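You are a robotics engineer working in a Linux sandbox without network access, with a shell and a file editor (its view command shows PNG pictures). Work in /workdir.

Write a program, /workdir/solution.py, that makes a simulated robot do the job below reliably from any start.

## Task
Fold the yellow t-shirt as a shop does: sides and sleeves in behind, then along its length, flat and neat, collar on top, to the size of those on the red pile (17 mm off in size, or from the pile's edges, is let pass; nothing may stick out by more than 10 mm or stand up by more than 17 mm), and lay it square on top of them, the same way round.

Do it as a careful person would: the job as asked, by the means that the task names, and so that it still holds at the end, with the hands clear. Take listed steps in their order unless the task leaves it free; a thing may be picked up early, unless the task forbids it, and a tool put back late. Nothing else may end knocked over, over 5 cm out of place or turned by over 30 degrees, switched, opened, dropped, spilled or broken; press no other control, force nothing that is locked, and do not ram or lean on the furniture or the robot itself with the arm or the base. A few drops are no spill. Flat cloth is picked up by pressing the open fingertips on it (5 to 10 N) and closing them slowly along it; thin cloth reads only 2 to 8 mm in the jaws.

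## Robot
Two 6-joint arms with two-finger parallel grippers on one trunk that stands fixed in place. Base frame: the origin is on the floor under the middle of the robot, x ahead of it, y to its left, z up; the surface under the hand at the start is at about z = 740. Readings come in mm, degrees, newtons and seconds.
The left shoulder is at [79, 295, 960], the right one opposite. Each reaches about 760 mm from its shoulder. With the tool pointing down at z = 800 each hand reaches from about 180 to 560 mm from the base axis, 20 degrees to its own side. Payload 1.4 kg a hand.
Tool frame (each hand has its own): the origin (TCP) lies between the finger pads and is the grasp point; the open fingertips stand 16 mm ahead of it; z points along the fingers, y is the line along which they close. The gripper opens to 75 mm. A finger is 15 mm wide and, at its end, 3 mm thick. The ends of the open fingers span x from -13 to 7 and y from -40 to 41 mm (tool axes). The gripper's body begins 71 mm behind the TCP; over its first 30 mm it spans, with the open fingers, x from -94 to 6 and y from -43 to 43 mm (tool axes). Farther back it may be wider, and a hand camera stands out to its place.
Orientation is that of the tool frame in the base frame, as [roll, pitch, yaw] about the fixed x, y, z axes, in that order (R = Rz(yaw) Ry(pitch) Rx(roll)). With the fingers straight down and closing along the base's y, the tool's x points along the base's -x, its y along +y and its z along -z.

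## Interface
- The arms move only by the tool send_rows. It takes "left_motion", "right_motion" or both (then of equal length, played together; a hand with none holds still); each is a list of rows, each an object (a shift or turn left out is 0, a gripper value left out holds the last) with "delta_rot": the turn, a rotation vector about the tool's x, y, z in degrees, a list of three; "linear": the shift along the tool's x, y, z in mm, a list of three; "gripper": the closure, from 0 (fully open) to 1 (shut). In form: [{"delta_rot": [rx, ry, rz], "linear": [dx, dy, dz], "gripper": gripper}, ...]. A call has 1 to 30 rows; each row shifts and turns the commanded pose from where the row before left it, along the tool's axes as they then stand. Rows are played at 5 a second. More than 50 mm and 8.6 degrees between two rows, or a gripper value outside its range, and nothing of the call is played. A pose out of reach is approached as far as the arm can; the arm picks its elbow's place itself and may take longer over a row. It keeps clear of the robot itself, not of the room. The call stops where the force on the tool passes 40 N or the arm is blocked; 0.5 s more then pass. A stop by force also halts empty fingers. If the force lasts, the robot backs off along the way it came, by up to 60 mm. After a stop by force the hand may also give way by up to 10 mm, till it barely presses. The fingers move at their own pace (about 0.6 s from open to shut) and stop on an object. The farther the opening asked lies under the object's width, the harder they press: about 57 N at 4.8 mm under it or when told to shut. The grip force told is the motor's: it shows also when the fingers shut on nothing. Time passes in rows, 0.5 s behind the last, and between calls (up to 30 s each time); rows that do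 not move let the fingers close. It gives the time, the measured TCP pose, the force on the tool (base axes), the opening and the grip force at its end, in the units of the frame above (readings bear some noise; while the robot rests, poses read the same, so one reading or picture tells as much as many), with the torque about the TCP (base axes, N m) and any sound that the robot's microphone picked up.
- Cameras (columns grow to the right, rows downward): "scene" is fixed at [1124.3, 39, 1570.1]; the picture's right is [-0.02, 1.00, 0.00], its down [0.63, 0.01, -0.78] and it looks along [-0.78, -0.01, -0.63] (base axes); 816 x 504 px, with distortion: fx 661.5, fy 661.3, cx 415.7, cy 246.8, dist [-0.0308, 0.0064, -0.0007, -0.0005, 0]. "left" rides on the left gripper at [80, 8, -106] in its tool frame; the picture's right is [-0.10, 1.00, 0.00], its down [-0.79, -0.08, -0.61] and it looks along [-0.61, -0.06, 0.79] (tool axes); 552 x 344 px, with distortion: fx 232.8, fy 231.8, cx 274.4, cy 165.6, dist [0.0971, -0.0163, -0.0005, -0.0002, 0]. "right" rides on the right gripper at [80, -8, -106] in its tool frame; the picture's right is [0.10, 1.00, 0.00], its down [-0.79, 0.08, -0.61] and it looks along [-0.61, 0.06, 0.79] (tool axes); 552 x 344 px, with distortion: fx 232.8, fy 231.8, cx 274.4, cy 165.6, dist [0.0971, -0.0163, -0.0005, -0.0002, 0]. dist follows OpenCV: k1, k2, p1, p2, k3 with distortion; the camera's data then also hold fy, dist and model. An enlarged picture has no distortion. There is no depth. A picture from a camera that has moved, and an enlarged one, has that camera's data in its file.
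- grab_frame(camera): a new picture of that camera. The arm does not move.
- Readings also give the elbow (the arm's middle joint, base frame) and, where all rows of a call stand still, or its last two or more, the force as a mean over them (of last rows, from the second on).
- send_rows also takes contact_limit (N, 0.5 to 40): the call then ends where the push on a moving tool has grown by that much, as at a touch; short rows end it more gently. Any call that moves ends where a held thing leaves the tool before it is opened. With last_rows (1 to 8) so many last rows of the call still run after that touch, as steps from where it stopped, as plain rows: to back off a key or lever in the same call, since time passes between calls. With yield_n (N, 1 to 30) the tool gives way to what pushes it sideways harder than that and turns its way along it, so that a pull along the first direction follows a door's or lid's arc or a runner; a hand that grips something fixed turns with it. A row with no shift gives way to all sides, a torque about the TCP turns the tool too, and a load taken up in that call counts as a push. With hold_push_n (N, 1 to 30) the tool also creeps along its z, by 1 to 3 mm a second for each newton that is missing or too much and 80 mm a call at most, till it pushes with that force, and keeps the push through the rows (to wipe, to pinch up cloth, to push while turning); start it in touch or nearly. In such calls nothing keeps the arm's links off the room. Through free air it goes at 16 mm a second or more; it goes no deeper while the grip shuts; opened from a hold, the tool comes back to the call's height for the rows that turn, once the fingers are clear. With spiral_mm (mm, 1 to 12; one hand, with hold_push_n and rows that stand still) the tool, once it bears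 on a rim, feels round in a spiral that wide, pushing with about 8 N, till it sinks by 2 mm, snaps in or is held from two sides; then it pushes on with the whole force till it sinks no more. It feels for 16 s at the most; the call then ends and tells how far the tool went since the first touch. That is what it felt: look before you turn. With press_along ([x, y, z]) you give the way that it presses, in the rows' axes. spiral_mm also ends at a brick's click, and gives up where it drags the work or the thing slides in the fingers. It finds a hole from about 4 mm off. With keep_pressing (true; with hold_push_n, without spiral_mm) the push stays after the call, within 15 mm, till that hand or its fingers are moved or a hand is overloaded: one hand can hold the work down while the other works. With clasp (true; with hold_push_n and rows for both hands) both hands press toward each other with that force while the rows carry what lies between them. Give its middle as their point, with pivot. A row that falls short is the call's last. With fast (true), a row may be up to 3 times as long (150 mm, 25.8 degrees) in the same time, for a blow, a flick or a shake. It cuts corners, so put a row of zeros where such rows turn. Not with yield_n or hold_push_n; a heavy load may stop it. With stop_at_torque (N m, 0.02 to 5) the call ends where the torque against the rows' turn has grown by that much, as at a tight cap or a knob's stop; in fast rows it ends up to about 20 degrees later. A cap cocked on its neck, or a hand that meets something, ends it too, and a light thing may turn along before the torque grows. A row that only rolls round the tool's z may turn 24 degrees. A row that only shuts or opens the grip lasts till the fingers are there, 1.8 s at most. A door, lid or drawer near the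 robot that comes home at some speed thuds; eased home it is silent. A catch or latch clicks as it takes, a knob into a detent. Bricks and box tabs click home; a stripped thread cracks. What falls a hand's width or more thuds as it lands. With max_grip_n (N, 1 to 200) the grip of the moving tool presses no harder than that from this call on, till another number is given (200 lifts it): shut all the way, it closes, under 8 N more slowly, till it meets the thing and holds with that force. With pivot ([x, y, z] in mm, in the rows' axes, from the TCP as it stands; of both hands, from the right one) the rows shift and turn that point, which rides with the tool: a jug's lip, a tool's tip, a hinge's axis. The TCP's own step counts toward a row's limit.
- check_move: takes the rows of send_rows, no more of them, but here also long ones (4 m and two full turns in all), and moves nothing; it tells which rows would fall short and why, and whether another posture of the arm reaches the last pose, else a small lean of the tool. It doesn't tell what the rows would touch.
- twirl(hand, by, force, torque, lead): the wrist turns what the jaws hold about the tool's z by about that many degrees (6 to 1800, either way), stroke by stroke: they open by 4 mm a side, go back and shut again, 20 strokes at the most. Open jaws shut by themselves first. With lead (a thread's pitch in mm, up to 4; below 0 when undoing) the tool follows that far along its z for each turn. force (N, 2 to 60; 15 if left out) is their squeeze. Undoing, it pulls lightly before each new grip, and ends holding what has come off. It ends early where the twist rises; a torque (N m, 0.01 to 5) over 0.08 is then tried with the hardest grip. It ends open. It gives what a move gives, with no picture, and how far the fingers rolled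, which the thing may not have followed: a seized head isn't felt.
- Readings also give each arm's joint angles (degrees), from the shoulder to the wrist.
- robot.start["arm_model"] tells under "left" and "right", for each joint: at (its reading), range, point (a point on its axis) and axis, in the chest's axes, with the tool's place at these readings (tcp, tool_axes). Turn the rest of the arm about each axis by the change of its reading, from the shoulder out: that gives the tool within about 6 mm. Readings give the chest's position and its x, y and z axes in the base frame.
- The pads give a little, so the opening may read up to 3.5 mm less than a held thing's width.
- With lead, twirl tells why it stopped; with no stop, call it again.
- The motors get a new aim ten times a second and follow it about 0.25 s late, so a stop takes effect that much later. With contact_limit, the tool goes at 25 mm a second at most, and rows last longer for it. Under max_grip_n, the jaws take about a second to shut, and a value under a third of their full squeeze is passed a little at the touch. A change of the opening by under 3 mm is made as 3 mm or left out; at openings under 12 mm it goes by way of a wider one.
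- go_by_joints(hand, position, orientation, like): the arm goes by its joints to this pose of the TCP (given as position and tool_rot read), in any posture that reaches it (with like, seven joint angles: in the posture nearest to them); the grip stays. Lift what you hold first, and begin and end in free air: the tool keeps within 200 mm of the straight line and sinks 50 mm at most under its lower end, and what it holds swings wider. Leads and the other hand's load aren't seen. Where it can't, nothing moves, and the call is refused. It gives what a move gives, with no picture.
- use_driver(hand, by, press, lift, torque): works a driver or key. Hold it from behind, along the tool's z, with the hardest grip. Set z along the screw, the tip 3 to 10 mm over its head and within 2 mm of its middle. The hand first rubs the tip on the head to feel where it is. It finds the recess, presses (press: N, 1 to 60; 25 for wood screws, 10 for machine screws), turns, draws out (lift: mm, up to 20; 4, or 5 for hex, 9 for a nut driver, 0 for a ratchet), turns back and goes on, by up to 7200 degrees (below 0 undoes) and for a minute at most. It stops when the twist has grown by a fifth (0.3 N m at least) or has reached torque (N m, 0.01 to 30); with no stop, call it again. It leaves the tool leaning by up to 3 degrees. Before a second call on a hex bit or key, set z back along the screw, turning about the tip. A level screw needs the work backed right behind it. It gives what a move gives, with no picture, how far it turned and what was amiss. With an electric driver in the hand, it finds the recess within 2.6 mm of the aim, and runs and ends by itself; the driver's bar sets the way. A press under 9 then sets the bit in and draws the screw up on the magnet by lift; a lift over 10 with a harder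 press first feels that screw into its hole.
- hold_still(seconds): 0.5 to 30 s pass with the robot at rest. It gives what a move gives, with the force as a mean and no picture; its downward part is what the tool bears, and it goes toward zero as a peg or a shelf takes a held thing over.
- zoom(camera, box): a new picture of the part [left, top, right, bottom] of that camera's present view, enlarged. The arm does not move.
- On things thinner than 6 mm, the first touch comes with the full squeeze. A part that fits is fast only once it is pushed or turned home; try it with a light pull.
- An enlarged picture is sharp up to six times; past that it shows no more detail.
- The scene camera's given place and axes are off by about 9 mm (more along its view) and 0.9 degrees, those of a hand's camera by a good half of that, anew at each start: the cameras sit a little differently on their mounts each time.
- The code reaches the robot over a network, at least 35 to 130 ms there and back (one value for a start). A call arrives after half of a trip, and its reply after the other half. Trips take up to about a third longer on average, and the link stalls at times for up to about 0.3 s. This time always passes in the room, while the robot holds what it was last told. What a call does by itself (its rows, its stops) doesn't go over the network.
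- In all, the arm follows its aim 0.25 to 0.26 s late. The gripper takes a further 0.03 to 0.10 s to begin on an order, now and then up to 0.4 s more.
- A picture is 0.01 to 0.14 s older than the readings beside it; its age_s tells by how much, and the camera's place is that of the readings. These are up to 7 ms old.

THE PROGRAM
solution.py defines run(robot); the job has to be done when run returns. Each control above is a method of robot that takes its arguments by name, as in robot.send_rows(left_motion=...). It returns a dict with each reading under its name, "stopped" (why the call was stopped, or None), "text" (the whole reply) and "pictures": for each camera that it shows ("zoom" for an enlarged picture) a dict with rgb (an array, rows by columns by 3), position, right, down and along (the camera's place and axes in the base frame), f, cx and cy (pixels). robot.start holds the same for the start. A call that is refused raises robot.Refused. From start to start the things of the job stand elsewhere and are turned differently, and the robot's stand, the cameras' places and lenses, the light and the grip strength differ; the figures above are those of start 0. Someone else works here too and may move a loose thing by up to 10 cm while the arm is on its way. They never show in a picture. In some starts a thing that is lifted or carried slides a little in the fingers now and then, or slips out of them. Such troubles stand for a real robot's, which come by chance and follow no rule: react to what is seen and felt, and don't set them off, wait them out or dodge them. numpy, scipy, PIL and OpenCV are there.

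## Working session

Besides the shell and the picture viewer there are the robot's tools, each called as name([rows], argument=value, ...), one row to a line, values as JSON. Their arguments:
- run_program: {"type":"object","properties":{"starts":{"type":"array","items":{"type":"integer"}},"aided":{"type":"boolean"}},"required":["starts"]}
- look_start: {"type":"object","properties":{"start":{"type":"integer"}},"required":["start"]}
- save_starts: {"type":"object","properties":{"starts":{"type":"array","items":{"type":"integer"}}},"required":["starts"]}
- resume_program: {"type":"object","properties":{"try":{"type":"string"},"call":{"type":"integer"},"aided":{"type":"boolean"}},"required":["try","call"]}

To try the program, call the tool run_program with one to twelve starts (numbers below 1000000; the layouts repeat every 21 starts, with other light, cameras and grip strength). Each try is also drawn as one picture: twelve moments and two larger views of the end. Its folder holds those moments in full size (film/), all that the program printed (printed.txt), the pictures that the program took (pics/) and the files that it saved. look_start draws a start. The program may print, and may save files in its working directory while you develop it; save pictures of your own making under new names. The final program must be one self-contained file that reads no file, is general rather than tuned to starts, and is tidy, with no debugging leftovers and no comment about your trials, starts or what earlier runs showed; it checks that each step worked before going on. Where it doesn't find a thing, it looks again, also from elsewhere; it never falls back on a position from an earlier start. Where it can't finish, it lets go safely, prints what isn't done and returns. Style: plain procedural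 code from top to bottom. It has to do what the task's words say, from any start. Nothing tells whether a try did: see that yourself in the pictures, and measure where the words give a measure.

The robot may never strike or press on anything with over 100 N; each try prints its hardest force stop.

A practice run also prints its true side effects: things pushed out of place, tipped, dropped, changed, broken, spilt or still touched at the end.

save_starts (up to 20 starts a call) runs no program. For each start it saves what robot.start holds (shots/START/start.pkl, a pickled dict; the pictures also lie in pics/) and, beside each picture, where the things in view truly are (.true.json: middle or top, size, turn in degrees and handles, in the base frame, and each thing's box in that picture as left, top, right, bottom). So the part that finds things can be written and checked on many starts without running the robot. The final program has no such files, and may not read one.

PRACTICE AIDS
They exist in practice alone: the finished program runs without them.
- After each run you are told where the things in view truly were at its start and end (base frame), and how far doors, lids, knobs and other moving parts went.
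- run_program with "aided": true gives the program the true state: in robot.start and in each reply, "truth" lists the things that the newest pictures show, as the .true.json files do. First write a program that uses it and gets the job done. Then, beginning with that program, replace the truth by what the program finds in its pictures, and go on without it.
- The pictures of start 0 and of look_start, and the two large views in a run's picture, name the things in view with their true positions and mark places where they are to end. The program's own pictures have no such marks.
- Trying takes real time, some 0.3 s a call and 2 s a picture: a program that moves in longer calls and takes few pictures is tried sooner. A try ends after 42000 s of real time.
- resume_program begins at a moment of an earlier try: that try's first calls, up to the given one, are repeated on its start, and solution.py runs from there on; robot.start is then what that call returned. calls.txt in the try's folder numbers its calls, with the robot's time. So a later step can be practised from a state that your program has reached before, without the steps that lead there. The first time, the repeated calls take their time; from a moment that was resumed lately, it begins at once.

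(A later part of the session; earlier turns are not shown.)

```bash
cd /workdir/dev; cat parts/p4_spread.py
```

```text
# ---------------------------------------------------------------- spreading the shirt

LONGEST_HANG = 520.0
DRAWS = [(0, 0), (110, 0), (210, 0), (210, -20), (210, 20)]
DRAW_GRIP = np.array([[-45.0, 0]])                       # where cloth that has been laid is pressed to draw it on
TUG_GRIPS = mirrored([-10, 80])                          # on the shoulders, beside the collar


def way_up(first, top, level, hang, count=6):
    """Places through which a hand lifts cloth till it hangs free above `top`, and the share of the way."""
    share = np.linspace(0, 1, count + 1)
    heights = first[2] + 30 + (level + hang + 15 - first[2] - 30) * (1 - (1 - share) ** 1.3)
    return np.vstack([first, at_height(first[:2] + (top - first[:2]) * share[:, None] ** 1.3, heights)]), np.r_[0, share]


def way_down(lay, level, hang, run):
    """Places through which a hand lays hanging cloth out behind it; it draws the cloth at first and ends steeply."""
    share = np.array([0.87, 0.72, 0.56, 0.4, 0.26, 0.13, 0.05, 0])
    return at_height(lay[:2] - run * share[:, None] ** 1.35 * heading(lay[2]), level + 15 + hang * share)


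def plan_draw_out(bot, grip, jaws, level):
    """The move that lifts the shirt at one grip and lays it out in a line, so that its lowest point trails."""
    lays = all_poses(bot)
    lying = [[-x, y] for x in (120, 300, 470) for y in (-90, 90)]
    lays = lays[lying_room(bot, placed(lays, lying)).min(1) > -60]
    tops = moved(lays, -LONGEST_HANG)[:, :2]
    common = ease(lying_room(bot, placed(lays, lying)), off_platform(tops) - 30) + length(tops - grip) / 1500
    for ends in ([[0, 0], [-410, 40]], [[0, 0], [-480, -40]]):
        common += np.min([pinching_cost(bot, hands, lays, ends, None) for hands in (HANDS, HANDS[::-1])], 0) / 2
    options = []
    for hand in HANDS:
        cost = common + ease(laying_room(bot, hand, lays[:, :2]), pinching_room(bot, hand, grip[None]),
                             lifting_room(bot, hand, at_height(tops, bot.table_z + LONGEST_HANG + 15)))
        options += [(cost[i], hand, lays[i], tops[i]) for i in best_few(lays, cost, 3)]
    for _, hand, lay, top in sorted(options, key=lambda option: option[0]):
        track = np.vstack([way_up(at_height(grip, level), top, bot.table_z, LONGEST_HANG)[0],
                           way_down(lay, bot.table_z, LONGEST_HANG, LONGEST_HANG)])
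        move = plan_move(bot, {hand: track}, {hand: jaws}, np.zeros(len(track)), (50, 1000))
        if move.strain < UNFIT - 3:
            move.kind, move.lay, move.lying = "line", lay, to_table(lay, lying + [[20, 0], [-LONGEST_HANG, 0]])
            move.speeds = np.r_[150, [480] * 6, [400] * 5, [260] * 3]
            return move


def swing_to(hands, apart, lays, side):
    """How far the line between two hands turns, without their crossing, from the bearing `apart` to its place in each lay."""
    ahead = 90 * SIDE[hands[0]]
    return wrap(lays[..., 2] + 90 * side - ahead) - wrap(apart - ahead)


def laying_cost(bot, hands, lays, side, cloth):
    """How hard it is for two hands to lay hanging cloth out, the first hand ending on this side (1 left) of each lay."""
    ends, tops = (dict(zip(hands, np.moveaxis(placed(lays, mirrored([x, side * cloth.span / 2])), 1, 0))) for x in (0, -cloth.run))
    cost = ease(pair_room(bot, ends), pair_room(bot, tops))
    for hand in hands:
        cost += ease(710 - length(ends[hand] - bot.arms[hand].root[:2]), off_platform(ends[hand]) - 40, off_pile(bot, ends[hand]) - 35,
                     off_platform(tops[hand]) - 15,
                     lifting_room(bot, hand, at_height(tops[hand], bot.table_z + cloth.hang + 15)) + 10)
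    return cost


def plan_lay(bot, hands, grips, jaws, lay, side, cloth):
    """The move that lifts cloth at two grips and lays it out."""
    apart = grips[0] - grips[1]
    swing = swing_to(hands, bearing(apart), lay, side)
    up, share = way_up(at_height(grips.mean(0), bot.table_z), moved(lay, -cloth.run)[:2], bot.table_z, cloth.hang)
    middles = np.vstack([up, way_down(lay, bot.table_z, cloth.hang, cloth.run)])
    share = np.r_[share, np.ones(len(middles) - len(share))]
    spans = length(apart) + (cloth.span - length(apart)) * share
    halves = at_height(heading(bearing(apart) + swing * share) * spans[:, None] / 2, 0)
    move = plan_move(bot, dict(zip(hands, (middles + halves, middles - halves))), dict(zip(hands, jaws)), swing * share,
                     cloth.slack, dict.fromkeys(hands, np.r_[cloth.comb * heading(lay[2]), 0]))
    move.speeds = np.r_[150, [min(cloth.hang + 60, 380)] * (len(middles) - 5), [200] * 3]
    return move


def drawn_on(lays, way, swing):
    """The poses of cloth, laid at these poses, that is drawn on so far at an angle to its axis; it turns as a trailer does."""
    return moved(moved(lays, 0, 0, swing), way, 0, -swing * np.exp(-way / 250))


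def lay_options(bot, grips, cloth, lying, wanted, way, swing):
    """The most promising lays after which the cloth is drawn on like this: the cost, the hands, the side and the lay of each.

    Till it is drawn on, its end may lie on the pile or hang a little over the table's rim.
    """
    lays = all_poses(bot)
    trail = placed(lays, np.vstack([lying, mirrored([-cloth.run, 120])]))
    rooms = np.minimum(table_room(bot, trail) + 110, off_platform(trail) + 20) if way else lying_room(bot, trail)
    lays, common = lays[rooms.min(1) > -50], ease(rooms[rooms.min(1) > -50])
    rests = drawn_on(lays, way, swing)
    if way:
        track = np.hstack([placed(poses, DRAW_GRIP) for poses in (lays, rests)])
        common += (3 + way / 100 + abs(swing) / 10 + ease(lying_room(bot, placed(rests, lying)))
                   + np.min([ease(pinching_room(bot, hand, track) - 15) for hand in HANDS], 0))
    options = []
    for side, hands in itertools.product((1, -1), (HANDS, HANDS[::-1])):
        cost = (common + laying_cost(bot, hands, lays, side, cloth) + pinching_cost(bot, hands, np.zeros((1, 3)), grips, None)
                + 0.5 * (swing_to(hands, bearing(grips[0] - grips[1]), lays, side) / 120) ** 2)
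        fair = np.flatnonzero(cost < cost.min() + 18)
        cost = cost[fair] + wanted(rests[fair], side)
        options += [(cost[i], hands, side, lays[fair[i]]) for i in best_few(lays[fair], cost, 4)]
    return sorted(options, key=lambda option: option[0])[:8]


def plan_spread(bot, kind, grips, jaws, cloth, lying, wanted):
    """The best move that lifts the shirt at two grips, stretches it and lays it out behind the hands; None if there is none.

    `lying` are points of the cloth in the frame of a lay.
    `wanted(lays, side)` gives the further cost of each lay in which the first grip ends on that side (1 left).
    Where the hands have little room in common, one of them then draws the cloth on.
    """
    best = None
    for way, swing in cloth.draws:
        if best and best.cost < 12:
            break
        for cost, hands, side, lay in lay_options(bot, grips, cloth, lying, wanted, way, swing):
            if best and best.cost < cost + 1.5:
                break
            move = plan_lay(bot, hands, grips, jaws, lay, side, cloth)
            move.kind, move.side, move.cost, move.lay = kind, side, cost + move.strain / 3, drawn_on(lay, way, swing)
            move.lying = to_table(move.lay, lying)
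            if way:
                poses = np.array([drawn_on(lay, gone, swing) for gone in np.linspace(0, way, 6)])
                move.then = plan_slide(bot, poses, [((hand,), DRAW_GRIP, 0) for hand in HANDS])
                move.cost += move.then.cost / 2
            if move.strain < UNFIT - 3 and move.cost < (best.cost if best else np.inf):
                best = move
    return best


def regrip_cost(bot, poses, grips, jaws=None):
    return np.min([pinching_cost(bot, hands, poses, grips, jaws) for hands in (HANDS, HANDS[::-1])], 0)


def plan_by_ends(bot, shirt, kind, ends, regrips):
    """Spread the shirt by two tips that lie far apart; it should then be easy to pinch at each pair of `regrips`."""
    grips, jaws = zip(*(grip_at_tip(shirt, end) for end in ends))
    cloth = SimpleNamespace(span=max(length(grips[0] - grips[1]) + 30, 450), hang=320, run=335, slack=(50, 70), comb=0, draws=DRAWS[:1])
    lying = np.vstack([mirrored(point) for point in ((10, 250), (10, 80), (-160, 200), (-160, 70), (-310, 140), (-310, 40))])

    def wanted(lays, side):
        return np.mean([np.minimum(regrip_cost(bot, lays, pair), 20) for pair in regrips], 0)

    return plan_spread(bot, kind, np.array(grips), jaws, cloth, lying, wanted)


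def plan_from_line(bot, shirt, lay):
    """Spread a shirt that was laid in a line by its two ends; if one is a cuff, the shoulders come to trail."""
    along = from_table(lay, shirt.outline)[:, 0]
    ends = [tip_near(shirt, shirt.outline[i], 25) for i in (along.argmax(), along.argmin())]
    regrips = [np.multiply(pair, [1, side]) for pair in ([[-175, 165], [-280, -90]], [[-15, 205], [-230, 40]]) for side in (1, -1)]
    return np.ptp(along) > 360 and plan_by_ends(bot, shirt, "ends", ends, regrips)


def plan_from_ends(bot, shirt, lay):
    """Spread a shirt that was laid by two ends anew, by the tip that trailed and by one of them.

    A notch between that tip and the nearer end is an armpit, so that the tip and the farther end are cuffs. Else it is the hem.
    """
    (x, y), blunt = from_table(lay, shirt.outline).T, 100 * cloth_around(shirt, 40)
    tips = [np.argmax(y + 0.3 * x - blunt), np.argmin(x + 1.5 * blunt), np.argmax(0.3 * x - y - blunt)]
    edges = [np.roll(shirt.outline, -first, 0)[:(last - first) % len(x) + 1] for first, last in zip(tips, tips[1:])]
    short, long = sorted(edges, key=lambda edge: length(edge[-1] - edge[0]))
    if from_table(np.r_[short[0], bearing(short[-1] - short[0])], short)[:, 1].mean() > 6:
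        return plan_by_ends(bot, shirt, "cuffs", long[[0, -1]], [mirrored([-290, 130])])
    hem = hem_between(*short[[0, -1]])
    return hem is not None and plan_by_hem(bot, shirt, hem, None)


def shoulder_grips(shirt, pose, farthest):
    """Two places just inside the shoulders, as far from the collar as both run on unfolded, and that distance."""
    steps, facing = np.arange(7, farthest // 4 + 3), outward(shirt.outline, 4)
    runs = [(length(shirt.outline - to_table(pose, [0, side * 53])).argmin() + side * steps) % len(facing) for side in (1, -1)]
    unfolded = np.all([np.abs(side * wrap(facing[run] - pose[2]) - 33) < 32 for side, run in zip((1, -1), runs)], 0)
    last = max(np.cumprod(unfolded).sum() - 3, 0)
    return np.array([shirt.outline[run[last]] - 14 * heading(facing[run[last]]) for run in runs]), 4.0 * steps[last]


def plan_by_shoulders(bot, shirt, pose, face_up):
    """Lay the shirt out flat by its shoulders, if possible face down and where it is easily folded."""
    grips, distance = shoulder_grips(shirt, pose, 80 if face_up else 124)
    x, y = -13 - 0.42 * distance, 47 + 0.9 * distance
    dev_say("shoulders at", x, y, from_table(pose, grips))  #DEV
    cloth = SimpleNamespace(span=max(2 * y, length(grips[0] - grips[1])) + 8, hang=SHIRT_LENGTH + x, run=SHIRT_LENGTH + x + 45,
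                            slack=(35, 30), comb=25, draws=DRAWS)

    def wanted(lays, side):
        if face_up != (side < 0):
            return 20 + regrip_cost(bot, lays, mirrored([0, 125]), 0)
        if face_up:
            return regrip_cost(bot, lays, mirrored(HEM_CORNER - [x - 13, 30])) + 0.3 * np.minimum(folding_cost(bot, moved(lays, -x)), 20)
        return folding_cost(bot, moved(lays, -x)) + 0.3 * np.minimum(regrip_cost(bot, lays, TUG_GRIPS - [x - 10, 0]), 10)

    move = plan_spread(bot, "shoulders", grips, [pose[2]] * 2, cloth, LYING - [x, 0], wanted)
    if move:
        move.neck, move.face_up = moved(move.lay, -x)[:2], face_up != (move.side < 0)
    return move


def plan_by_hem(bot, shirt, pose, face_up):
    """Lay the shirt out by the corners of its hem: face down if its face is known, else with the shoulders in reach."""
    grips = grips_near(shirt, pose, mirrored(HEM_CORNER), 13)
    apart = length(grips[0] - grips[1])
    cloth = SimpleNamespace(span=np.clip(290, apart + 10, apart + 70), hang=415, run=450, slack=(45, 45), comb=25, draws=DRAWS)
    lying = np.vstack([mirrored(point) for point in ((15, 155), (15, 50), (-130, 160), (-130, 50), (-270, 220), (-270, 70), (-350, 170), (-420, 60))])

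    def wanted(lays, side):
        cost = regrip_cost(bot, lays, mirrored([-370, 125]), 0)
        return np.minimum(cost + 8, 0.7 * folding_cost(bot, moved(lays, -417, 0, 180))) if face_up == (side > 0) else cost + (8 if face_up is None else 20)

    move = plan_spread(bot, "hem", to_table(pose, grips), [pose[2]] * 2, cloth, lying, wanted)
    if move:
        move.neck, move.face_up = moved(move.lay, -415)[:2], None if face_up is None else face_up != (move.side > 0)
    return move


def plan_tug(bot, shirt, yoke):
    """The short pull at the collar that draws a ridge out of the yoke of a shirt whose body lies flat; else None."""
    pose = flat_pose(bot, shirt, yoke, HEM_RIM, 0)
    if pose is None or off_box(from_table(pose, yoke[:2]), np.array([-70, -40]), np.array([-7, 40])) > 0:
        return None
    for points in (TUG_GRIPS, TUG_GRIPS.mean(0)[None]):
        grips = grips_near(shirt, yoke, points, 11)
        ends = to_table(pose, grips + [8, from_table(pose, yoke[:2])[1] / 2])
        move = plan_draw(bot, to_table(yoke, grips), ends, bot.table_z - 3, yoke[2], 0)
        move.kind, move.opening, move.lying, move.neck, move.face_up = "tug", 30.0, to_table(pose, LYING), pose[:2], False
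        dev_say("tug? strain %.1f" % move.strain, from_table(pose, yoke[:2]))  #DEV
        if move.strain < 4 * EASY:
            return move


def plan_line(bot, shirt, last):
    """The move that draws the shirt out by a cuff, or else by the sharpest tip that a hand can reach."""
    out_of_reach = np.maximum(25 - np.max([pinching_room(bot, hand, shirt.outline) for hand in HANDS], 0), 0)
    cost = cloth_around(shirt, 40) + out_of_reach / 40
    if last and last.kind == "line":
        cost += 0.001 * from_table(last.lay, shirt.outline)[:, 0]
    else:
        cuff = to_table(match_rim(shirt, CUFF_RIM)[0], HALF_SHIRT[5:7])
        cost += 0.004 * length(shirt.outline[:, None] - cuff).min(1)
    for _ in range(5):
        tip = shirt.outline[cost.argmin()]
        grip, jaws = grip_at_tip(shirt, tip)
        move = plan_draw_out(bot, grip, jaws, bot.pile.top if off_pile(bot, grip) < -10 else bot.table_z)
        if move:
            return move
        cost += (length(shirt.outline - tip) < 50) + out_of_reach / 50


def plan_off_pile(bot, shirt):
    """The move that takes the shirt off the pile, if most of it lies there; else None."""
    if np.mean(off_pile(bot, shirt.points) < 0) < 0.6:
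        return None
    rim = np.maximum(off_pile(bot, shirt.points), map_value(shirt.distance, shirt.points))
    distance = np.min([length(shirt.points - bot.arms[hand].root[:2]) for hand in HANDS], 0)
    cost = 5 * np.maximum(rim + 35, 0) + 3 * np.maximum(distance - 630, 0) + length(from_table(bot.pile.pose, shirt.points) - [100, 90])
    return plan_draw_out(bot, shirt.points[cost.argmin()], bot.pile.pose[2], bot.pile.top)


def flat_pose(bot, shirt, pose, part, leeway):
    """The pose of a shirt near the given one if this part of its body and shoulders lies flat, as far as it is on the table; else None."""
    part = part & ((table_room(bot, to_table(pose, SHIRT_RIM)) > 5) | HEM_RIM)
    pose, _ = match_rim(shirt, BODY_RIM & part, pose[2] + np.arange(-36, 37, 3.0))
    gaps = rim_gaps(shirt, pose)[0]
    dev_say("flat?", pose, "gaps body %.0f yoke %.0f" % (gaps[part & BODY_RIM].max(), gaps[part & (RIM_X > -30)].max(initial=-99)))  #DEV
    return pose if gaps[part & (BODY_RIM | (RIM_X > -30))].max() < 15 + leeway else None


def sleeve_tip(shirt, pose, side):
    """The middle of the outermost part of a sleeve, in the shirt's frame."""
    x, y = from_table(pose, shirt.points).T * [[1], [side]]
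    reach = np.max(y, where=x > -270, initial=0)
    return np.array([np.mean(x[(x > -270) & (y > reach - 35)]), side * reach])


def ready_pose(bot, shirt, yoke, leeway):
    """The pose of a shirt, with its neck at `yoke`, that lies flat enough to be folded; else None."""
    pose = flat_pose(bot, shirt, yoke, True, leeway)
    if pose is None or length(pose[:2] - yoke[:2]) > 22 + leeway:
        return None
    dev_say("sleeves", [sleeve_tip(shirt, pose, side) for side in (1, -1)], "neck", from_table(pose, yoke[:2]))  #DEV
    return pose if min(side * sleeve_tip(shirt, pose, side)[1] for side in (1, -1)) > 172 - 2 * leeway else None


def plan_next_lay(bot, shirt, yoke, hem, face_up, moves):
    """The better of the lays by the shoulders and by the hem, after these kinds of moves; None if neither can be done."""
    lays = [yoke is not None and moves.count("shoulders") < 3 and plan_by_shoulders(bot, shirt, yoke, face_up),
            hem is not None and moves.count("hem") < 3 and plan_by_hem(bot, shirt, hem, face_up)]
    return min(filter(None, lays), default=None,
               key=lambda lay: lay.cost + 3 * (lay.kind == "hem") + 8 * (moves[-1:] == [lay.kind] and not face_up))


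def spread(bot):
    """Work on the shirt till it lies flat and face down; gives it and its pose."""
    shirt, last, moves = find_shirt(bot, None, 8), None, []
    while bot.reply["time_s"] < PATIENCE:
        move, kind = plan_off_pile(bot, shirt), last and last.kind
        if not move and len(shirt.points) * CELL ** 2 > 65000:
            yoke, hem, face_up = find_yoke(shirt, last and last.neck), find_hem(shirt), last and last.face_up
            if yoke is None and hem is not None and table_room(bot, hem[:2]) < 10 and has_chest(shirt, hem):
                yoke = hem
            if yoke is not None:
                face_up = shows_front(bot, shirt, yoke, bot.table_z + 3)
            if yoke is not None and not face_up:
                move = moves.count("tug") < 3 and moves[-2:] != ["tug"] * 2 and plan_tug(bot, shirt, yoke)
                pose = None if move else ready_pose(bot, shirt, yoke, 1.5 * max(len(moves) - 4, 0))
                if pose is not None:
                    return shirt, pose
            if hem is None and kind in ("shoulders", "cuffs"):
                hem = trailing_hem(shirt, last.lay)
            move = move or plan_next_lay(bot, shirt, yoke, hem, face_up, moves)
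        if not move and kind in ("line", "ends"):
            move = (plan_from_line if kind == "line" else plan_from_ends)(bot, shirt, last.lay)
        move = move or plan_line(bot, shirt, last)
        if not move:
            raise GiveUp("the shirt is not spread out: no hand can lift it")
        last = move if carry_out(bot, move) else None
        if last and last.then:
            slide(bot, last.then)
        moves = [] if move.kind == "line" else moves + [move.kind]
        shirt = find_shirt(bot, move.lying if last else np.vstack([move.lying, shirt.outline[::20]]))
    raise GiveUp("the shirt is not spread out")
```

```bash
cd /workdir/dev; cat parts/p6_pile.py parts/p7_run.py hooks.py
```

```text
# ---------------------------------------------------------------- onto the pile

HIGHEST = PILE_HEIGHT / 2 + 17                           # above the pile, for any part of the pack
BITE = 9.0                                               # a pinch so near the pack's edge takes all its layers
ALL_LAYERS = 4.4                                         # the least opening at which the jaws hold them all
# Places on the pack's rim by which it can be nudged, in halves of its size.
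NUDGE_GRIPS = np.array([[-1, y] for y in (-0.75, -0.4, 0, 0.4, 0.75)] + [[x, y] for x in (-0.5, -0.1, 0.35) for y in (-1, 1)])


def find_pack(bot, pose, level):
    """Look at the folded shirt, which should lie on a level near a pose; gives it with its pose and its size."""
    seen = find_shirt(bot, to_table(pose, corners_of(bot.pile.size + 40)), level + 12 - bot.table_z)
    pack = whole_thickness(bot, seen, 1, level)
    pose, size = measure_folded(pack, pose[2])
    dev_folded(bot, pack, pose, size)  #DEV
    if (size - bot.pile.size > [30, 30]).any() or (size - bot.pile.size < [-45, -22]).any():
        raise Spoilt("the shirt is not folded to the pile's size")
    return pack, pose, size


def tow_grips(bot, poses):
    """Where packs at these poses have to be pinched, in their own frame, so that they follow straight to the pile."""
    ahead, aside = from_table(bot.pile.pose, poses[:, :2]).T
    return np.c_[-5 - 60 * ahead / np.maximum(np.abs(aside), 1), -np.sign(aside) * (bot.pile.size[1] / 2 - BITE)]


def tow_cost(bot, poses):
    """Roughly how hard it is to draw packs at these poses onto the pile. They should lie beside it, a little ahead."""
    grips = tow_grips(bot, poses)
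    starts, ends = moved(poses, grips[:, :1], grips[:, 1:])[:, :2], to_table(bot.pile.pose, grips)
    reach = np.min([ease(pinching_room(bot, hand, starts, poses[:, 2] + 90) + 15, 735 - length(ends - bot.arms[hand].root[:2]))
                    for hand in HANDS], 0)
    gap = np.abs(from_table(bot.pile.pose, poses[:, :2])[:, 1]) - bot.pile.size[1]
    return reach + ((grips[:, 0] + 40) / 20) ** 2 + ((gap - 55) / 50) ** 2 + (wrap(poses[:, 2] - bot.pile.pose[2]) / 5) ** 2


def plan_tow(bot, pose, grip, dip):
    """The move by which a hand draws the pack up onto the pile, with the pinched side lifted clear of the pile's edge.

    The outer finger dips to the table to get under the lowest layer. The pack creeps toward its collar, which is allowed for.
    """
    start, end = to_table(pose, grip), to_table(bot.pile.pose, grip - [4, 0])
    total = max(length(end - start), 170)
    gone = np.r_[0, 0, np.linspace(15, total - 50, 6), total - np.array([31, 19, 7, 0])]
    heights = np.r_[-PILE_HEIGHT, -17, np.interp(gone[2:-4], [15, 55, 110, total - 50], [12, 42, 72, 85]), 81, 64, 42, 14]
    track = at_height(start + np.outer(gone / total, end - start), bot.pile.top + heights)
    turns = wrap(bot.pile.pose[2] - pose[2]) * gone / total
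    move = easiest(plan_move(bot, {hand: track}, {hand: pose[2] + 90 * np.sign(grip[1])}, turns, (12, 8), dip=dip) for hand in HANDS)
    move.kind, move.opening, move.force, move.follows, move.trim, move.grip = "tow", 54.0, 9.0, np.eye(2), onto_marks, grip
    move.strain += 0.7 * tow_cost(bot, pose[None])[0]
    return move


def tow_onto_pile(bot, pose):
    """Bring the pack, which lies near this pose, beside the pile and then onto it; gives where on it it was pinched."""
    find_pile(bot)
    misses = 0
    for _ in range(8):
        pack, pose, size = find_pack(bot, pose, bot.table_z)
        pose = moved(pose, max(bot.pile.size[0] - size[0], 0) / 2)       # a collar that is turned up falls back on the way

        def plan_at(at):
            grip = grips_near(pack, pose, tow_grips(bot, at[None]) * [1, 1.3], BITE + 4 + 3 * misses)[0]
            move = plan_tow(bot, at, grip, 13 + 4 * misses)
            move.thinnest = max(ALL_LAYERS - 0.25 * misses ** 2, THINNEST)
            return move

        move, goal = try_move(bot, pack, pose, (0, lambda poses: tow_cost(bot, poses), plan_at))
        if move:
            return move.grip
        misses, pose = misses + (move is False), goal
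    raise Spoilt("the folded shirt is not on the pile")


def plan_nudge(bot, pack, pose, size):
    """The short pull at its rim that brings the pack most nearly square on the pile; None if none helps.

    Drawn at a grip, the pack turns as a trailer does, once the slack is taken up.
    """
    corners = corners_of(size)
    wanted = from_table(pose, to_table(bot.pile.pose, corners)) - corners
    pulls = np.mgrid[-70:71:2, -70:71:2].reshape(2, -1).T.astype(float)
    options = []
    for grip, place in zip(grips_near(pack, pose, size / 2 * NUDGE_GRIPS, BITE), NUDGE_GRIPS):
        turns = (grip[0] * pulls[:, 1] - grip[1] * pulls[:, 0]) / (85 ** 2 + length(grip) ** 2)
        left = wanted - pulls[:, None] - turns[:, None, None] * ((corners - grip)[:, ::-1] * [-1, 1])
        errors = np.sqrt((left ** 2).sum(-1).mean(1)) + 1000 * (unit(pulls) @ unit(grip) < 0.2)
        options.append((errors.min(), grip, pulls[errors.argmin()], 0 if place[0] == -1 else 90))
    for error, grip, pull, across in sorted(options, key=lambda option: option[0]):
        if error < 0.8 * np.sqrt((wanted ** 2).sum(1).mean()) and off_pile(bot, to_table(pose, grip)) < -8:
            start, end = to_table(pose, [grip, grip + pull + 5 * unit(pull)])
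            move = plan_draw(bot, [start], [end], bot.pile.top, pose[2] + across, wrap(bot.pile.pose[2] - pose[2]))
            move.kind, move.opening, move.trim, move.grip = "nudge", 46.0, onto_marks, grip
            dev_say("nudge", grip, pull, "left %.1f" % error, "strain %.1f" % move.strain)  #DEV
            if move.strain < 2 * EASY:
                return move


def heights_of(bot, pack, pose):
    """Points of the pack on the pile with their heights above it: where the pattern of the cloth agrees between the views."""
    def blur(layers, width):
        return ndimage.gaussian_filter(layers, (0, width, width)[-layers.ndim:])

    grid = to_table(pose, np.moveaxis(np.mgrid[-130:131:2, -110:111:2], 0, -1))
    places = np.array([view.told[0] for view in pack.views])
    views = [view for i, view in enumerate(pack.views) if (length(places[:i] - places[i]) > 60).all()]
    lights = [np.log(view.rgb[..., :2].mean(-1, dtype=np.float32) + 4) for view in views]
    levels, agreement = np.arange(0, 71, 2.0), []
    for z in levels:
        points = at_height(grid, bot.pile.top + z).astype(np.float32)
        seen = np.array([seen_at(bot, view, view.masks, points)[..., 1] > 127 for view in views], np.float32)
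        light = seen * [seen_at(bot, view, light, points) for view, light in zip(views, lights)]
        pattern = seen * (blur(light, 0.7) / (blur(seen, 0.7) + 1e-6) - blur(light, 3) / (blur(seen, 3) + 1e-6))
        pattern /= np.sqrt(blur(pattern ** 2, 5) + 1e-5)
        agreement.append(blur(pattern.sum(0) ** 2 - (pattern ** 2).sum(0), 5) / (blur(seen.sum(0) ** 2 - seen.sum(0), 5) + 0.5))
    sure = (np.max(agreement, 0) > 0.4) & (map_value(pack.distance, grid) < -8)
    heights = levels[np.argmax(agreement, 0)]
    patches, _ = ndimage.label(sure & (ndimage.morphological_gradient(heights, 3) < 9))
    kept = (patches > 0) & (np.bincount(patches.ravel())[patches] > 400)
    return at_height(grid[kept], heights[kept])


def pat(bot, place):
    """Press the half-open fingertips on the pack near a place, with both well inside its rim."""
    x, y = from_table(bot.pile.pose, place)
    jaws = 90 if bot.pile.size[0] / 2 - abs(x) < bot.pile.size[1] / 2 - abs(y) else 0
    inside = bot.pile.size / 2 - 20 - 15 * heading(jaws)
    track = at_height(to_table(bot.pile.pose, np.clip([[x, y]] * 2, -inside, inside)), bot.pile.top + np.array([4, 9]))
    move = easiest(plan_move(bot, {hand: track}, {hand: bot.pile.pose[2] + jaws}, np.zeros(2), (25, 30)) for hand in HANDS)
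    ways = move.strain < 2 * EASY and come_down(bot, move.paths, (45, 12), 40)
    dev_say("PAT", from_table(bot.pile.pose, place), "strain %.1f" % move.strain)  #DEV
    if ways:
        (hand, path), = move.paths.items()
        play(bot, {hand: ways[hand] + [path[0]] + [pushing(bot.arms[hand], path[0], [0, 0, -force]) for force in (3, 6, 6)]}, speed=200)
        regain_aim(bot)
        play(bot, backed_off(bot, {hand: joints_now(bot, hand)}, (1, 40, 110)), speed=np.array([200, 200, 400]))


def places_to_pat(points, pinched):
    """The highest few of these points of the pack, where they stand up, and those of the pinched places that aren't near them."""
    points, places = points[points[:, 2] > HIGHEST - 6], []
    while len(points) and len(places) < 3:
        top = points[points[:, 2] >= points[:, 2].max() - 2, :2]
        places.append(top[length(top - top.mean(0)).argmin()])
        points = points[length(points[:, :2] - places[-1]) > 50]
    for place in pinched:
        if all(length(place - other) > 35 for other in places):
            places.append(place)
    return places


def off_corners(bot, pose, size):
    """How far the corners of a pack lie from those of the pile, at the most along or across it."""
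    return np.abs(from_table(bot.pile.pose, to_table(pose, corners_of(size))) - corners_of(bot.pile.size)).max()


def faults_of(bot, pack, pose, size, points):
    """What is amiss with the pack on the pile, of which these points of its top are known."""
    corners = from_table(bot.pile.pose, to_table(pose, corners_of(size)))  #DEV
    red = np.all([colour_map(bot, pack.views, 2, z) for z in (bot.table_z + 5, bot.pile.top)], 0) & (pack.distance > 22)
    checks = {"it is not of the pile's size": (size - bot.pile.size < [-10, -11]).any() or (size - bot.pile.size > [15, 13]).any(),
              "it is not square on the pile": off_corners(bot, pose, size) > 16 or red.sum() > 250,
              "cloth sticks out": off_box(from_table(pose, pack.outline), -size / 2, size / 2).max() > 10,
              "cloth stands up": (points[:, 2] > HIGHEST + 2).sum() > 20,
              "the collar is not on top": not shows_front(bot, pack, moved(pose, size[0] / 2 - 4), bot.pile.top + 15, True)}
    dev_verdict(bot, pack, pose, size, points, corners, red)  #DEV
    return [fault for fault, found in checks.items() if found]


def tidy_on_pile(bot, grip):
    """Nudge the pack till it lies square on the pile, and pat it flat, also at this grip; gives what is then still amiss."""
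    pinched, nudges, pats = [grip, *mirrored([bot.pile.size[0] / 2 - 15, 64])], 0, 0
    while True:
        pack, pose, size = find_pack(bot, bot.pile.pose, bot.pile.top)
        off = np.abs(from_table(bot.pile.pose, to_table(pose, corners_of(size))) - corners_of(size)).max()
        dev_say("ON PILE", from_table(bot.pile.pose, pose[:2]), "turn %.1f" % wrap(pose[2] - bot.pile.pose[2]), "size", size, "off %.1f" % off)  #DEV
        move = off > 7 and off_corners(bot, pose, size) > 13 and nudges < 6 and plan_nudge(bot, pack, pose, size)
        if move:
            carry_out(bot, move)
            pinched, nudges = [move.grip] + pinched, nudges + 1
            continue
        points = heights_of(bot, pack, pose)
        dev_heights(bot, pose, points)  #DEV
        places = places_to_pat(points if pats < 2 else points[:0], [to_table(pose, grip) for grip in pinched])
        if not places:
            return faults_of(bot, pack, pose, size, points)
        for place in places:
            pat(bot, place)
        pinched, pats = [], pats + 1
# ---------------------------------------------------------------- the job

def do_job(bot):
    """Spread, fold and stack the shirt, afresh while it doesn't come out well and there is time; gives what is amiss at the end."""
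    survey(bot)
    find_pile(bot)
    while True:
        try:
            pack = fold(bot, *spread(bot))
            faults = tidy_on_pile(bot, tow_onto_pile(bot, pack))
        except Spoilt as reason:
            faults = [str(reason)]
        dev_spoilt(bot, faults)  #DEV
        if not faults or bot.reply["time_s"] > PATIENCE - 400:
            return faults


def run(robot):
    bot = wake(robot)
    try:
        faults = do_job(bot)
    except (GiveUp, robot.Refused) as reason:
        faults = [str(reason)]
        if any(holding(bot, hand) for hand in HANDS):
            let_go(bot, {hand: [] for hand in HANDS})
    print("Not done: " + "; ".join(faults) if faults else "The shirt is folded and lies on the pile.")
    travel(bot, dict.fromkeys(HANDS, PARKED), FULL_OPENING)
# ================= development hooks
import os, sys, time, pickle, traceback
np.set_printoptions(precision=1,suppress=True,linewidth=220)
try: START=int(os.getcwd().split('start')[-1].split('_')[0])
except Exception: START=0
DEV=SimpleNamespace(last='heap',marks=[],t0=time.time(),limit=140*60,peeks=True,spoilt=0)
ALONE=[44,46,48,49,50,57]; HEM_FIRST=[49,50,57,61]; BOTH_LENGTH=[48,57]
def dev_say(*a): print(*a,flush=True)
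def _things(bot,name): return [t for t in (getattr(bot.robot,'truth',None) or []) if name in t['name']]
def slim(bot):
    return {k:v for k,v in vars(bot).items() if k in('errors','arms','scene_errors','table','table_z','pile','mounts','casts','fingertips')}|{'lenses':{h:{k:v for k,v in l.items() if k!='rgb'} for h,l in bot.lenses.items()}}
def dev_pile(bot): print('PILE',bot.pile.pose,bot.pile.size,[(t['centre'],t['yaw']) for t in _things(bot,'red')])
def dev_look(bot,shirt,height):
    bot.robot.note('look',what=DEV.last,bot=slim(bot),views=[{a:b for a,b in vars(v).items() if a not in('masks','rgb')} for v in shirt.views],outline=shirt.outline,truth=bot.robot.truth,marks=DEV.marks,height=height)
    y=_things(bot,'yellow'); print(f'LOOK #{bot.robot.n} after {DEV.last} t={(time.time()-DEV.t0)/60:.0f}min area',len(shirt.points)*4,'views',len(shirt.views),{k:y[0][k] for k in('centre','top_z')} if y else None,[t['centre'] for t in _things(bot,'red')] if height>40 else '',flush=True)
    DEV.marks=[]
    if getattr(DEV,'check',None): print('   after release',edge_beyond(bot,shirt.views[1:],*DEV.check)); DEV.check=None
    if time.time()-DEV.t0>DEV.limit-(25*60 if DEV.last.split()[0] in('line','ends','cuffs') else 0): raise GiveUp('dev time limit')
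def dev_neck(bot,pose):
    y=_things(bot,'yellow'); return ('neck',from_table(pose,y[0]['neck'][:2])) if y else ''
def dev_truth_face(bot,pose):
    y=_things(bot,'yellow')
    if not y: return None
    c=from_table(pose,np.array(y[0]['own_corners'])[:,:2])[:,1]; return bool(c[3]>c[2])
def dev_face(bot,pose,picture,score,limit):
    face=dev_truth_face(bot,pose); bot.robot.note('collar',picture=picture.astype('f2'),face=face,pose=pose,after=DEV.last,neck=dev_neck(bot,pose)); print('FACE truly','up' if face else 'down','score %.3f'%score,'WRONG' if face!=(score>limit) else '',dev_neck(bot,pose))
def dev_edge(bot,side,x,y):
    bins=[(a,(x>=a)&(x<a+80)) for a in range(-420,-30,80)]; print('   edge pts',side,len(x),' '.join(f'{a+40}:{np.median(y[m]):.0f}({m.sum()})' for a,m in bins if m.any()))
def dev_line(line,side): DEV.line=line,side
def dev_trimmed(bot,move,marks,done):
    if done and move.trim:
        if move.kind=='side': move.trim(bot,marks); DEV.check=DEV.line
        print('   trimmed',{h:tip_now(bot,h)-m for h,m in marks.items()})
def dev_move(bot,move):
    DEV.last=getattr(move,'kind','slide'); slide=DEV.last=='slide'
    P={h:tip_pose(bot.arms[h],p[[0,-1 if slide else -3]]) for h,p in move.paths.items()}; DEV.marks=[p for t,_ in P.values() for p in t]
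    print('MOVE',DEV.last,'strain %.1f'%move.strain,'cost %.1f'%getattr(move,'cost',0),getattr(move,'lay',getattr(move,'goal','')),*[f"{h} {t[0]}->{t[1]} jaws {bearing(T[:,:,1])} lean {np.degrees(np.arccos(-T[:,2,2]))}" for h,(t,T) in P.items()],getattr(move,'dev',''),flush=True)
    bot.robot.note('move',kind=DEV.last,paths=move.paths)
def dev_note(bot,what,move):
    i={'missed':0,'got':0,'slid':-1}.get(what,-3)
    print('  ',what,*[f"{h} {tip_now(bot,h)-tip_pose(bot.arms[h],p[i])[0]} w{bot.reply[h+'_gripper_width']}" for h,p in move.paths.items()],bot.reply['stopped'] or '',flush=True)
    if what in('missed','lost'): DEV.last+=' '+what; print(bot.reply['text'][:400])
    if what in('laid','lost','missed','slid') and DEV.peeks:
        dev_peek(bot,np.mean([tip_now(bot,h) for h in move.paths],0),260,f'{DEV.last} {what}')
def dev_peek(bot,point,half,tag):
    lens=bot.robot.start['pictures']['scene']; v=SimpleNamespace(camera='scene',nudge=np.zeros(3),told=told_pose(lens)); W,H=816,504
    C,A=camera_pose(bot,v); c=pixels_of(lens,(point-C)@A); r=lens['f']*half/length(point-C)*np.array([1,H/W]); c=np.clip(c,r,[W,H]-r)
    try: bot.robot.zoom(camera='scene',box=np.clip(np.r_[c-r,c+r],0,[W,H,W,H]).astype(int).tolist()); bot.robot.note('peek',tag=tag)
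    except Exception as e: print('peek',e)
def dev_folded(bot,shirt,pose,size):
    out=off_box(from_table(pose,shirt.outline),-size/2,size/2); print('FOLDED',pose,size,'out %.1f in %.1f'%(out.max(),out.min()),dev_neck(bot,pose)); bot.robot.note('box',pose=pose,size=size)
def dev_spoilt(bot,faults):
    print('SPOILT' if faults else 'DONE',*faults); DEV.spoilt+=1
def dev_heights(bot,pose,points):
    y=_things(bot,'yellow'); h=points[:,2]
    if len(h): print('HEIGHTS n',len(h),'median',np.median(h),'p99',np.percentile(h,99),'max',h.max(),'at',from_table(bot.pile.pose,points[h.argmax(),:2]),'true',y[0]['top_z']-782 if y else None)
    DEV.last='pats'
def dev_verdict(bot,pack,pose,size,points,corners,red):
    y=_things(bot,'yellow'); r=[t for t in _things(bot,'red') if t['centre'][2]>760]
    print('VERDICT size',size-bot.pile.size,'corners',(corners-corners_of(bot.pile.size)).ravel(),'out %.1f'%off_box(from_table(pose,pack.outline),-size/2,size/2).max(),'red',red.sum())
    if y and r:
        P=np.r_[r[0]['centre'][:2],r[0]['yaw']+90.]; print('   true corners',from_table(P,np.array(y[0]['corners'])[:,:2]).ravel(),'neck',from_table(P,y[0]['neck'][:2]),'top',y[0]['top_z']-782)
V=SimpleNamespace(alone=int(os.environ.get('ALONE',START in ALONE)),first=int(os.environ.get('FIRST',START in HEM_FIRST)))
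FIRST=V.first
_try=try_move
def try_move(bot,shirt,pose,*ways): return _try(bot,shirt,pose,*(ways[-1:] if V.alone and not(START in BOTH_LENGTH and ways[-1][0]>ONE_HANDED) else ways))
_run=run
def run(robot):
    print(V)
    try: _run(Rec(robot))
    except Exception: traceback.print_exc(file=sys.stdout)
    print('END cpu',time.process_time(),'min',(time.time()-DEV.t0)/60); print(' '*3000)
```

```bash
cd /workdir/dev; cat parts/p2z_shape.py; cat t_drawn.py
```

```text
# ---------------------------------------------------------------- the shirt's shape

PILE_HEIGHT = 42.0
# One half of the flat shirt's outline in its own frame: x toward the collar, from the collar's top.
SHIRT_LENGTH, HALF_WIDTH = 430.0, 155.0
HALF_SHIRT = np.array([[-16.0, 0], [-12, 30], [0, 53], [-38, 134], [-72, 190], [-109, 243], [-189, 201], [-173, 157],
                       [-SHIRT_LENGTH, HALF_WIDTH], [-SHIRT_LENGTH, 0]])
CUFF, HEM_CORNER = HALF_SHIRT[5:7].mean(0), HALF_SHIRT[8]
SHIRT_CORNERS = np.vstack([HALF_SHIRT, HALF_SHIRT[-2::-1] * [1, -1]])
SHIRT_RIM = np.vstack([between(a, b, length(b - a) / 7) for a, b in zip(SHIRT_CORNERS, SHIRT_CORNERS[1:])])
RIM_X, RIM_Y = SHIRT_RIM.T
LYING = np.vstack([mirrored(point) for point in (*HALF_SHIRT[[2, 3, 5, 8]], (-230, 205), (-330, HALF_WIDTH), (-SHIRT_LENGTH, 50),
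                                                 (-140, 70), (-290, 50))])
TOP_RIM = RIM_X > -200
YOKE_RIM = RIM_X > -50
HEM_RIM = RIM_X < -270
BODY_RIM = (RIM_X < -235) | (RIM_X > -22)
CUFF_RIM = (SHIRT_RIM @ [-0.47, 0.88] > 238) & TOP_RIM


def outward(outline, reach):
    """Bearings of a counter-clockwise outline's outer side."""
    return bearing(np.roll(outline, -reach, 0) - np.roll(outline, reach, 0)) - 90


def rim_gaps(shirt, pose):
    """For each point of the flat shirt's rim: how far outside the cloth it lies, and how well on the outline (0 to 1)."""
    places = to_table(pose, SHIRT_RIM)
    nearest = cKDTree(shirt.outline).query(places)[1]
    skew = wrap(outward(shirt.outline, 3)[nearest] - outward(SHIRT_RIM, 2) - pose[2])
    gaps = map_value(shirt.distance, places)
    return gaps, np.exp(-(gaps / 9) ** 2 - (skew / 30) ** 2)


def settle_pose(shirt, pose, points):
    return least_squares(lambda p: map_value(shirt.distance, to_table(p, points)), pose, loss="cauchy", f_scale=4,
                         x_scale=[1, 1, 0.3], max_nfev=25).x


def match_rim(shirt, part, angles=np.arange(0, 360, 3.0)):
    """The pose in which a part of the flat shirt's rim lies best on the outline, and the share of it that does."""
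    outline, bearings = shirt.outline[::2], outward(shirt.outline, 3)[::2]
    points, middle = SHIRT_RIM[part], SHIRT_RIM[part].mean(0)
    corner = outline.mean(0) - 600
    peaks = []
    for angle in angles:
        seen, model = np.nonzero(np.abs(wrap(bearings[:, None] - outward(SHIRT_RIM, 2)[part] - angle)) < 20)
        middles = outline[seen] - to_table(np.array([0, 0, angle]), points[model] - middle)
        votes = np.bincount(np.clip((middles - corner) / 6, 0, 199).astype(int) @ [200, 1], minlength=40000)
        votes = cv2.GaussianBlur(votes.reshape(200, 200).astype(np.float32), (0, 0), 1.1)
        place = corner + 6 * (np.array(np.unravel_index(votes.argmax(), votes.shape)) + 0.5)
        peaks.append((votes.max(), moved(np.r_[place, angle], *-middle)))
    heights = np.array([height for height, _ in peaks])
    summits = np.flatnonzero(heights == ndimage.maximum_filter1d(heights, 7, mode="wrap"))
    poses = [settle_pose(shirt, peaks[i][1], points) for i in summits[np.argsort(-heights[summits])[:5]]]
    shares = [rim_gaps(shirt, pose)[1][part].mean() for pose in poses]
    return poses[np.argmax(shares)], max(shares)


def has_chest(shirt, pose):
    """Whether there is cloth where a shirt at this pose has its chest."""
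    points = np.mgrid[-130:-45:10, -90:90:10].reshape(2, -1).T
    return (map_value(shirt.distance, to_table(pose, points)) < 0).mean() > 0.85


def find_neck(shirt):
    """The stretch of the outline that is most like a notch between two sloping shoulders: its misfit and the shirt's pose by it."""
    steps = np.arange(-28, 29)
    stretches = shirt.outline[(np.arange(len(shirt.outline))[:, None] + steps) % len(shirt.outline)]
    found = []
    for half in range(10, 16):
        right, left = stretches[:, 28 - half], stretches[:, 28 + half]
        across, width = unit(left - right), length(left - right)[:, None] / 2
        x, y = (((stretches - (left + right)[:, None] / 2) * axis[:, None]).sum(-1) for axis in (across[:, ::-1] * [1, -1], across))
        shapes = np.stack([(np.abs(steps) < half) * (1 - (y / width) ** 2), (steps < -half) * (-y - width), (steps > half) * (y - width)], -1)
        sizes = np.clip(-(shapes * x[..., None]).sum(1) / ((shapes ** 2).sum(1) + 1e-9), [9, 0.3, 0.3], [24, 1, 1])
        misses = (x + (shapes * sizes[:, None]).sum(-1)) * np.where(np.abs(steps) <= half + 2, 1, 0.35)
        misfit = np.sqrt((misses ** 2).mean(1)) + np.abs(width[:, 0] - 50) / 25
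        best = misfit.argmin()
        found.append((misfit[best], np.r_[(left[best] + right[best]) / 2, bearing(across[best]) - 90]))
    return min(found, key=lambda neck: neck[0])


def find_yoke(shirt, expected):
    """The shirt's pose by its neck and shoulders, or None; less is asked of them near a place where they are expected."""
    misfit, pose = find_neck(shirt)
    dev_say("neck? %.2f" % misfit, pose)  #DEV
    if misfit > (2.6 if expected is not None and length(pose[:2] - expected) < 90 else 1.65):
        pose, share = max((match_rim(shirt, TOP_RIM & (side * RIM_Y > -90)) for side in (1, -1)), key=lambda match: match[1])
        dev_say("one side? %.2f" % share, pose)  #DEV
        if share < 0.66:
            return None
    return pose if has_chest(shirt, pose) else None


def find_hem(shirt):
    """The shirt's pose by its hem with both sides, or else with one; None if the outline shows neither."""
    pose, share = match_rim(shirt, HEM_RIM)
    dev_say("hem? %.2f" % share, pose)  #DEV
    if share > 0.7:
        return pose
    pose, share = max((match_rim(shirt, (RIM_X < -425) | ((RIM_X < -300) & (side * RIM_Y > 0))) for side in (1, -1)),
                      key=lambda match: match[1])
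    dev_say("hem, one side? %.2f" % share, pose)  #DEV
    return pose if share > 0.83 else None


def hem_between(left, right):
    """The pose of a shirt with the corners of its hem at these places; None if they are too near or too far apart for that."""
    if 190 < length(right - left) < 340:
        return moved(np.r_[(left + right) / 2, bearing(right - left) + 90], SHIRT_LENGTH)


def trailing_hem(shirt, lay):
    """The pose of a shirt that was laid with its collar ahead, by the two corners that trailed; None if there are no such."""
    (x, y), blunt = from_table(lay, shirt.outline).T, 100 * cloth_around(shirt, 40)
    corners = [np.argmin(x - 0.6 * side * y + blunt) for side in (1, -1)]
    return hem_between(*shirt.outline[corners]) if x[corners].max() < -200 else None


def cloth_around(shirt, radius):
    """For each point of the outline, the share of a disk round it that is cloth: a quarter at a square corner."""
    counts = cKDTree(shirt.points).query_ball_point(shirt.outline, radius, return_length=True)
    return counts * CELL ** 2 / (np.pi * radius ** 2)


def tip_near(shirt, place, reach):
    """The sharpest point of the outline near a place on it."""
    distance = length(shirt.outline - place)
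    return shirt.outline[np.argmin(np.where(distance < reach, cloth_around(shirt, 40), 1) + 0.001 * distance)]


def grip_at_tip(shirt, tip):
    """Where to pinch a tip of the outline, and the bearing along which the jaws should close."""
    inward = unit(shirt.points[length(shirt.points - tip) < 40].mean(0) - tip)
    return tip + 18 * inward, bearing(inward)


def grips_near(shirt, pose, points, inset):
    """The points nearest to the given ones that lie so far inside the cloth, all in the frame of a pose."""
    inside = from_table(pose, shirt.points[map_value(shirt.distance, shirt.points) < -inset])
    return inside[cKDTree(inside).query(points)[1]]


def measure_folded(shape, angle):
    """A folded shirt with its collar toward about this bearing: the pose of its middle, and its length and width."""
    pose, clear = np.r_[shape.points.mean(0), angle], off_platform(shape.outline) > 8
    for _ in range(4):
        x, y = from_table(pose, shape.outline).T
        facing = wrap(outward(shape.outline, 4) - pose[2])
        along = clear & (x > x.min() + 25) & (x < x.max() - 45)
        left, right = along & (np.abs(facing - 90) < 40), along & (np.abs(facing + 90) < 40)
        bottom = clear & (np.abs(facing) > 140) & (x < x.min() + 45)
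        if min(left.sum(), right.sum(), bottom.sum()) < 5:
            raise Spoilt("the folded shirt has no clear edges")
        slopes = [np.polyfit(x[side], y[side], 1)[0] for side in (left, right)]
        low, high = np.array([np.median(x[bottom]), np.median(y[right])]), np.array([x.max(), np.median(y[left])])
        pose = moved(pose, *(low + high) / 2, np.degrees(np.arctan(np.mean(slopes))))
    return pose, high - low


def whole_thickness(bot, seen, colour, level):
    """The shape of a folded shirt that lies on a level, with all that its views show at any height of it."""
    shape = shape_of(np.any([seen.patch] + [colour_map(bot, seen.views, colour, level + z) for z in (1, 23)], 0))
    shape.views = [view for view in seen.views if view.camera in HANDS]
    return shape


def seams_ahead(bot, pile, pose):
    """How much of dark seams, as at a neckline, the top of the pile shows in the front half of a pose."""
    grid = at_height(to_table(pose, np.moveaxis(np.mgrid[5:80, -65:66], 0, -1)), bot.table_z + PILE_HEIGHT).astype(np.float32)
    seams = [0.0]
    for view in pile.views:
        red = cv2.erode(seen_at(bot, view, view.masks, grid)[..., 2], disk(12)) > 127
        level = cv2.GaussianBlur(np.log(seen_at(bot, view, view.rgb, grid).sum(-1, dtype=np.float32) + 4), (0, 0), 2)
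        seams += list(cv2.morphologyEx(level, cv2.MORPH_BLACKHAT, disk(10))[red])
    return np.mean(np.square(seams))


def find_pile(bot):
    """Find the top shirt of the red pile: its pose, with x toward its collar, and its size."""
    near = bot.pile and to_table(bot.pile.pose, corners_of(bot.pile.size + 40))
    pile = whole_thickness(bot, find_patch(bot, 2, bot.table_z + 33, near, "red pile"), 2, bot.table_z + PILE_HEIGHT / 2)
    centre, size, angle = cv2.minAreaRect(pile.outline.astype(np.float32))
    angle = max(angle + 90 * (size[1] > size[0]) + np.array([0, 180]), key=lambda angle: seams_ahead(bot, pile, np.r_[centre, angle]))
    pose, size = measure_folded(pile, wrap(angle))
    sizes = (bot.pile.sizes if bot.pile else []) + [size]
    bot.pile = SimpleNamespace(pose=pose, sizes=sizes, size=np.median(sizes, 0), top=bot.table_z + PILE_HEIGHT)
    dev_pile(bot)  #DEV


def find_shirt(bot, near=None, height=3):
    shirt = find_patch(bot, 1, bot.table_z + height, near, "yellow shirt")
    dev_look(bot, shirt, height)  #DEV
    return shirt


def close_up(bot, grid):
    """The brightness of a grid of points in space, from an enlarged picture by the hand that sees them best."""
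    samples = grid[::14, ::15].reshape(-1, 3)
    postures = {hand: np.vstack([joints_now(bot, hand), bot.lookouts[hand]]) for hand in HANDS}
    quality = {hand: sight_quality(bot, hand, postures[hand], samples).min(1) + 0.15 * (np.arange(len(postures[hand])) == 0)
               for hand in HANDS}
    hand = max(HANDS, key=lambda hand: quality[hand].max())
    if quality[hand].argmax() > 0:
        travel(bot, {hand: postures[hand][quality[hand].argmax()]})
        regain_aim(bot)
    view = snap(bot, hand)
    settle_view(bot, view)
    place, axes = camera_pose(bot, view)
    pixels = pixels_of(view.lens, (samples - place) @ axes)
    box = np.clip(np.r_[pixels.min(0) - 4, pixels.max(0) + 4], [0, 0, 20, 20], [531, 323, 551, 343])
    picture = bot.robot.zoom(camera=hand, box=box.astype(int).tolist())["pictures"]["zoom"]
    pixels = pixels_of({key: picture[key] for key in ("f", "cx", "cy")}, (grid - place) @ axes @ view.told[1].T @ told_pose(picture)[1])
    light = cv2.GaussianBlur(picture["rgb"][..., :2].mean(-1, dtype=np.float32), (0, 0), 0.8)
    return cv2.remap(light, pixels.astype(np.float32), None, cv2.INTER_LINEAR, borderMode=cv2.BORDER_REPLICATE)


def shows_front(bot, shirt, pose, level, folded=False):
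    """Whether the front of the shirt is on top: its deep neckline shows as two dark arcs well inside the outline.

    On a flat shirt the arcs have to run on unbroken, which tells them from creases. On a folded one they may be bent or lie aside.
    """
    grid = to_table(pose, np.moveaxis(np.mgrid[25:-116:-1, -90:91], 0, -1))
    picture = close_up(bot, at_height(grid, level))
    blur, aside, faintest = (0.8, 45, 0.03) if folded else (1.3, 15, 0.012)
    light = np.log(cv2.GaussianBlur(picture, (0, 0), blur) + 4)
    seams = np.minimum(cv2.morphologyEx(light, cv2.MORPH_BLACKHAT, disk(4)), 0.15) * (map_value(shirt.distance, grid) < -19)
    depth, bend, middle, y = np.meshgrid(np.arange(45, 90.0), np.arange(0.008, 0.02, 0.002), np.arange(-aside, aside + 1, 3), np.arange(-30, 31, 2))
    arcs = np.array([ndimage.map_coordinates(seams, [25 + depth - inner - tighter * bend * y ** 2, 90 + middle + y], order=1)
                     for inner, tighter in ((0, 1), (13, 1.25))])
    darkness = (arcs.mean(-1) if folded else np.percentile(arcs, 35, -1)).min(0).max()
    dev_face(bot, pose, picture, darkness, faintest)  #DEV
    return darkness > faintest
from t_feas import *
for s in (0,11,13,14,16,17,19,2,5):
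    bot=fake(s); P=all_poses(bot)
    out=[]
    for d in (0,120,170):
        ends=collar_ends(bot,COLLAR_GRIPS,430)+[d,0]
        c=pull_cost(bot,P,COLLAR_GRIPS,ends)
        rim=np.vstack([corners_of([430,172]),mirrored([0,86]),mirrored([-110,86])])
        room=lying_room(bot,placed(P,rim)).min(1)
        c2=c+ease(room)+pack_price(bot,pack_after(bot,moved(P,d)))
        out.append(f'd{d}: n<6 {(c2<6).sum():4d} n<10 {(c2<10).sum():4d} n<15 {(c2<15).sum():4d} best {c2.min():.1f} {P[c2.argmin()]}')
    print(s,*out,sep='\n   ')
```

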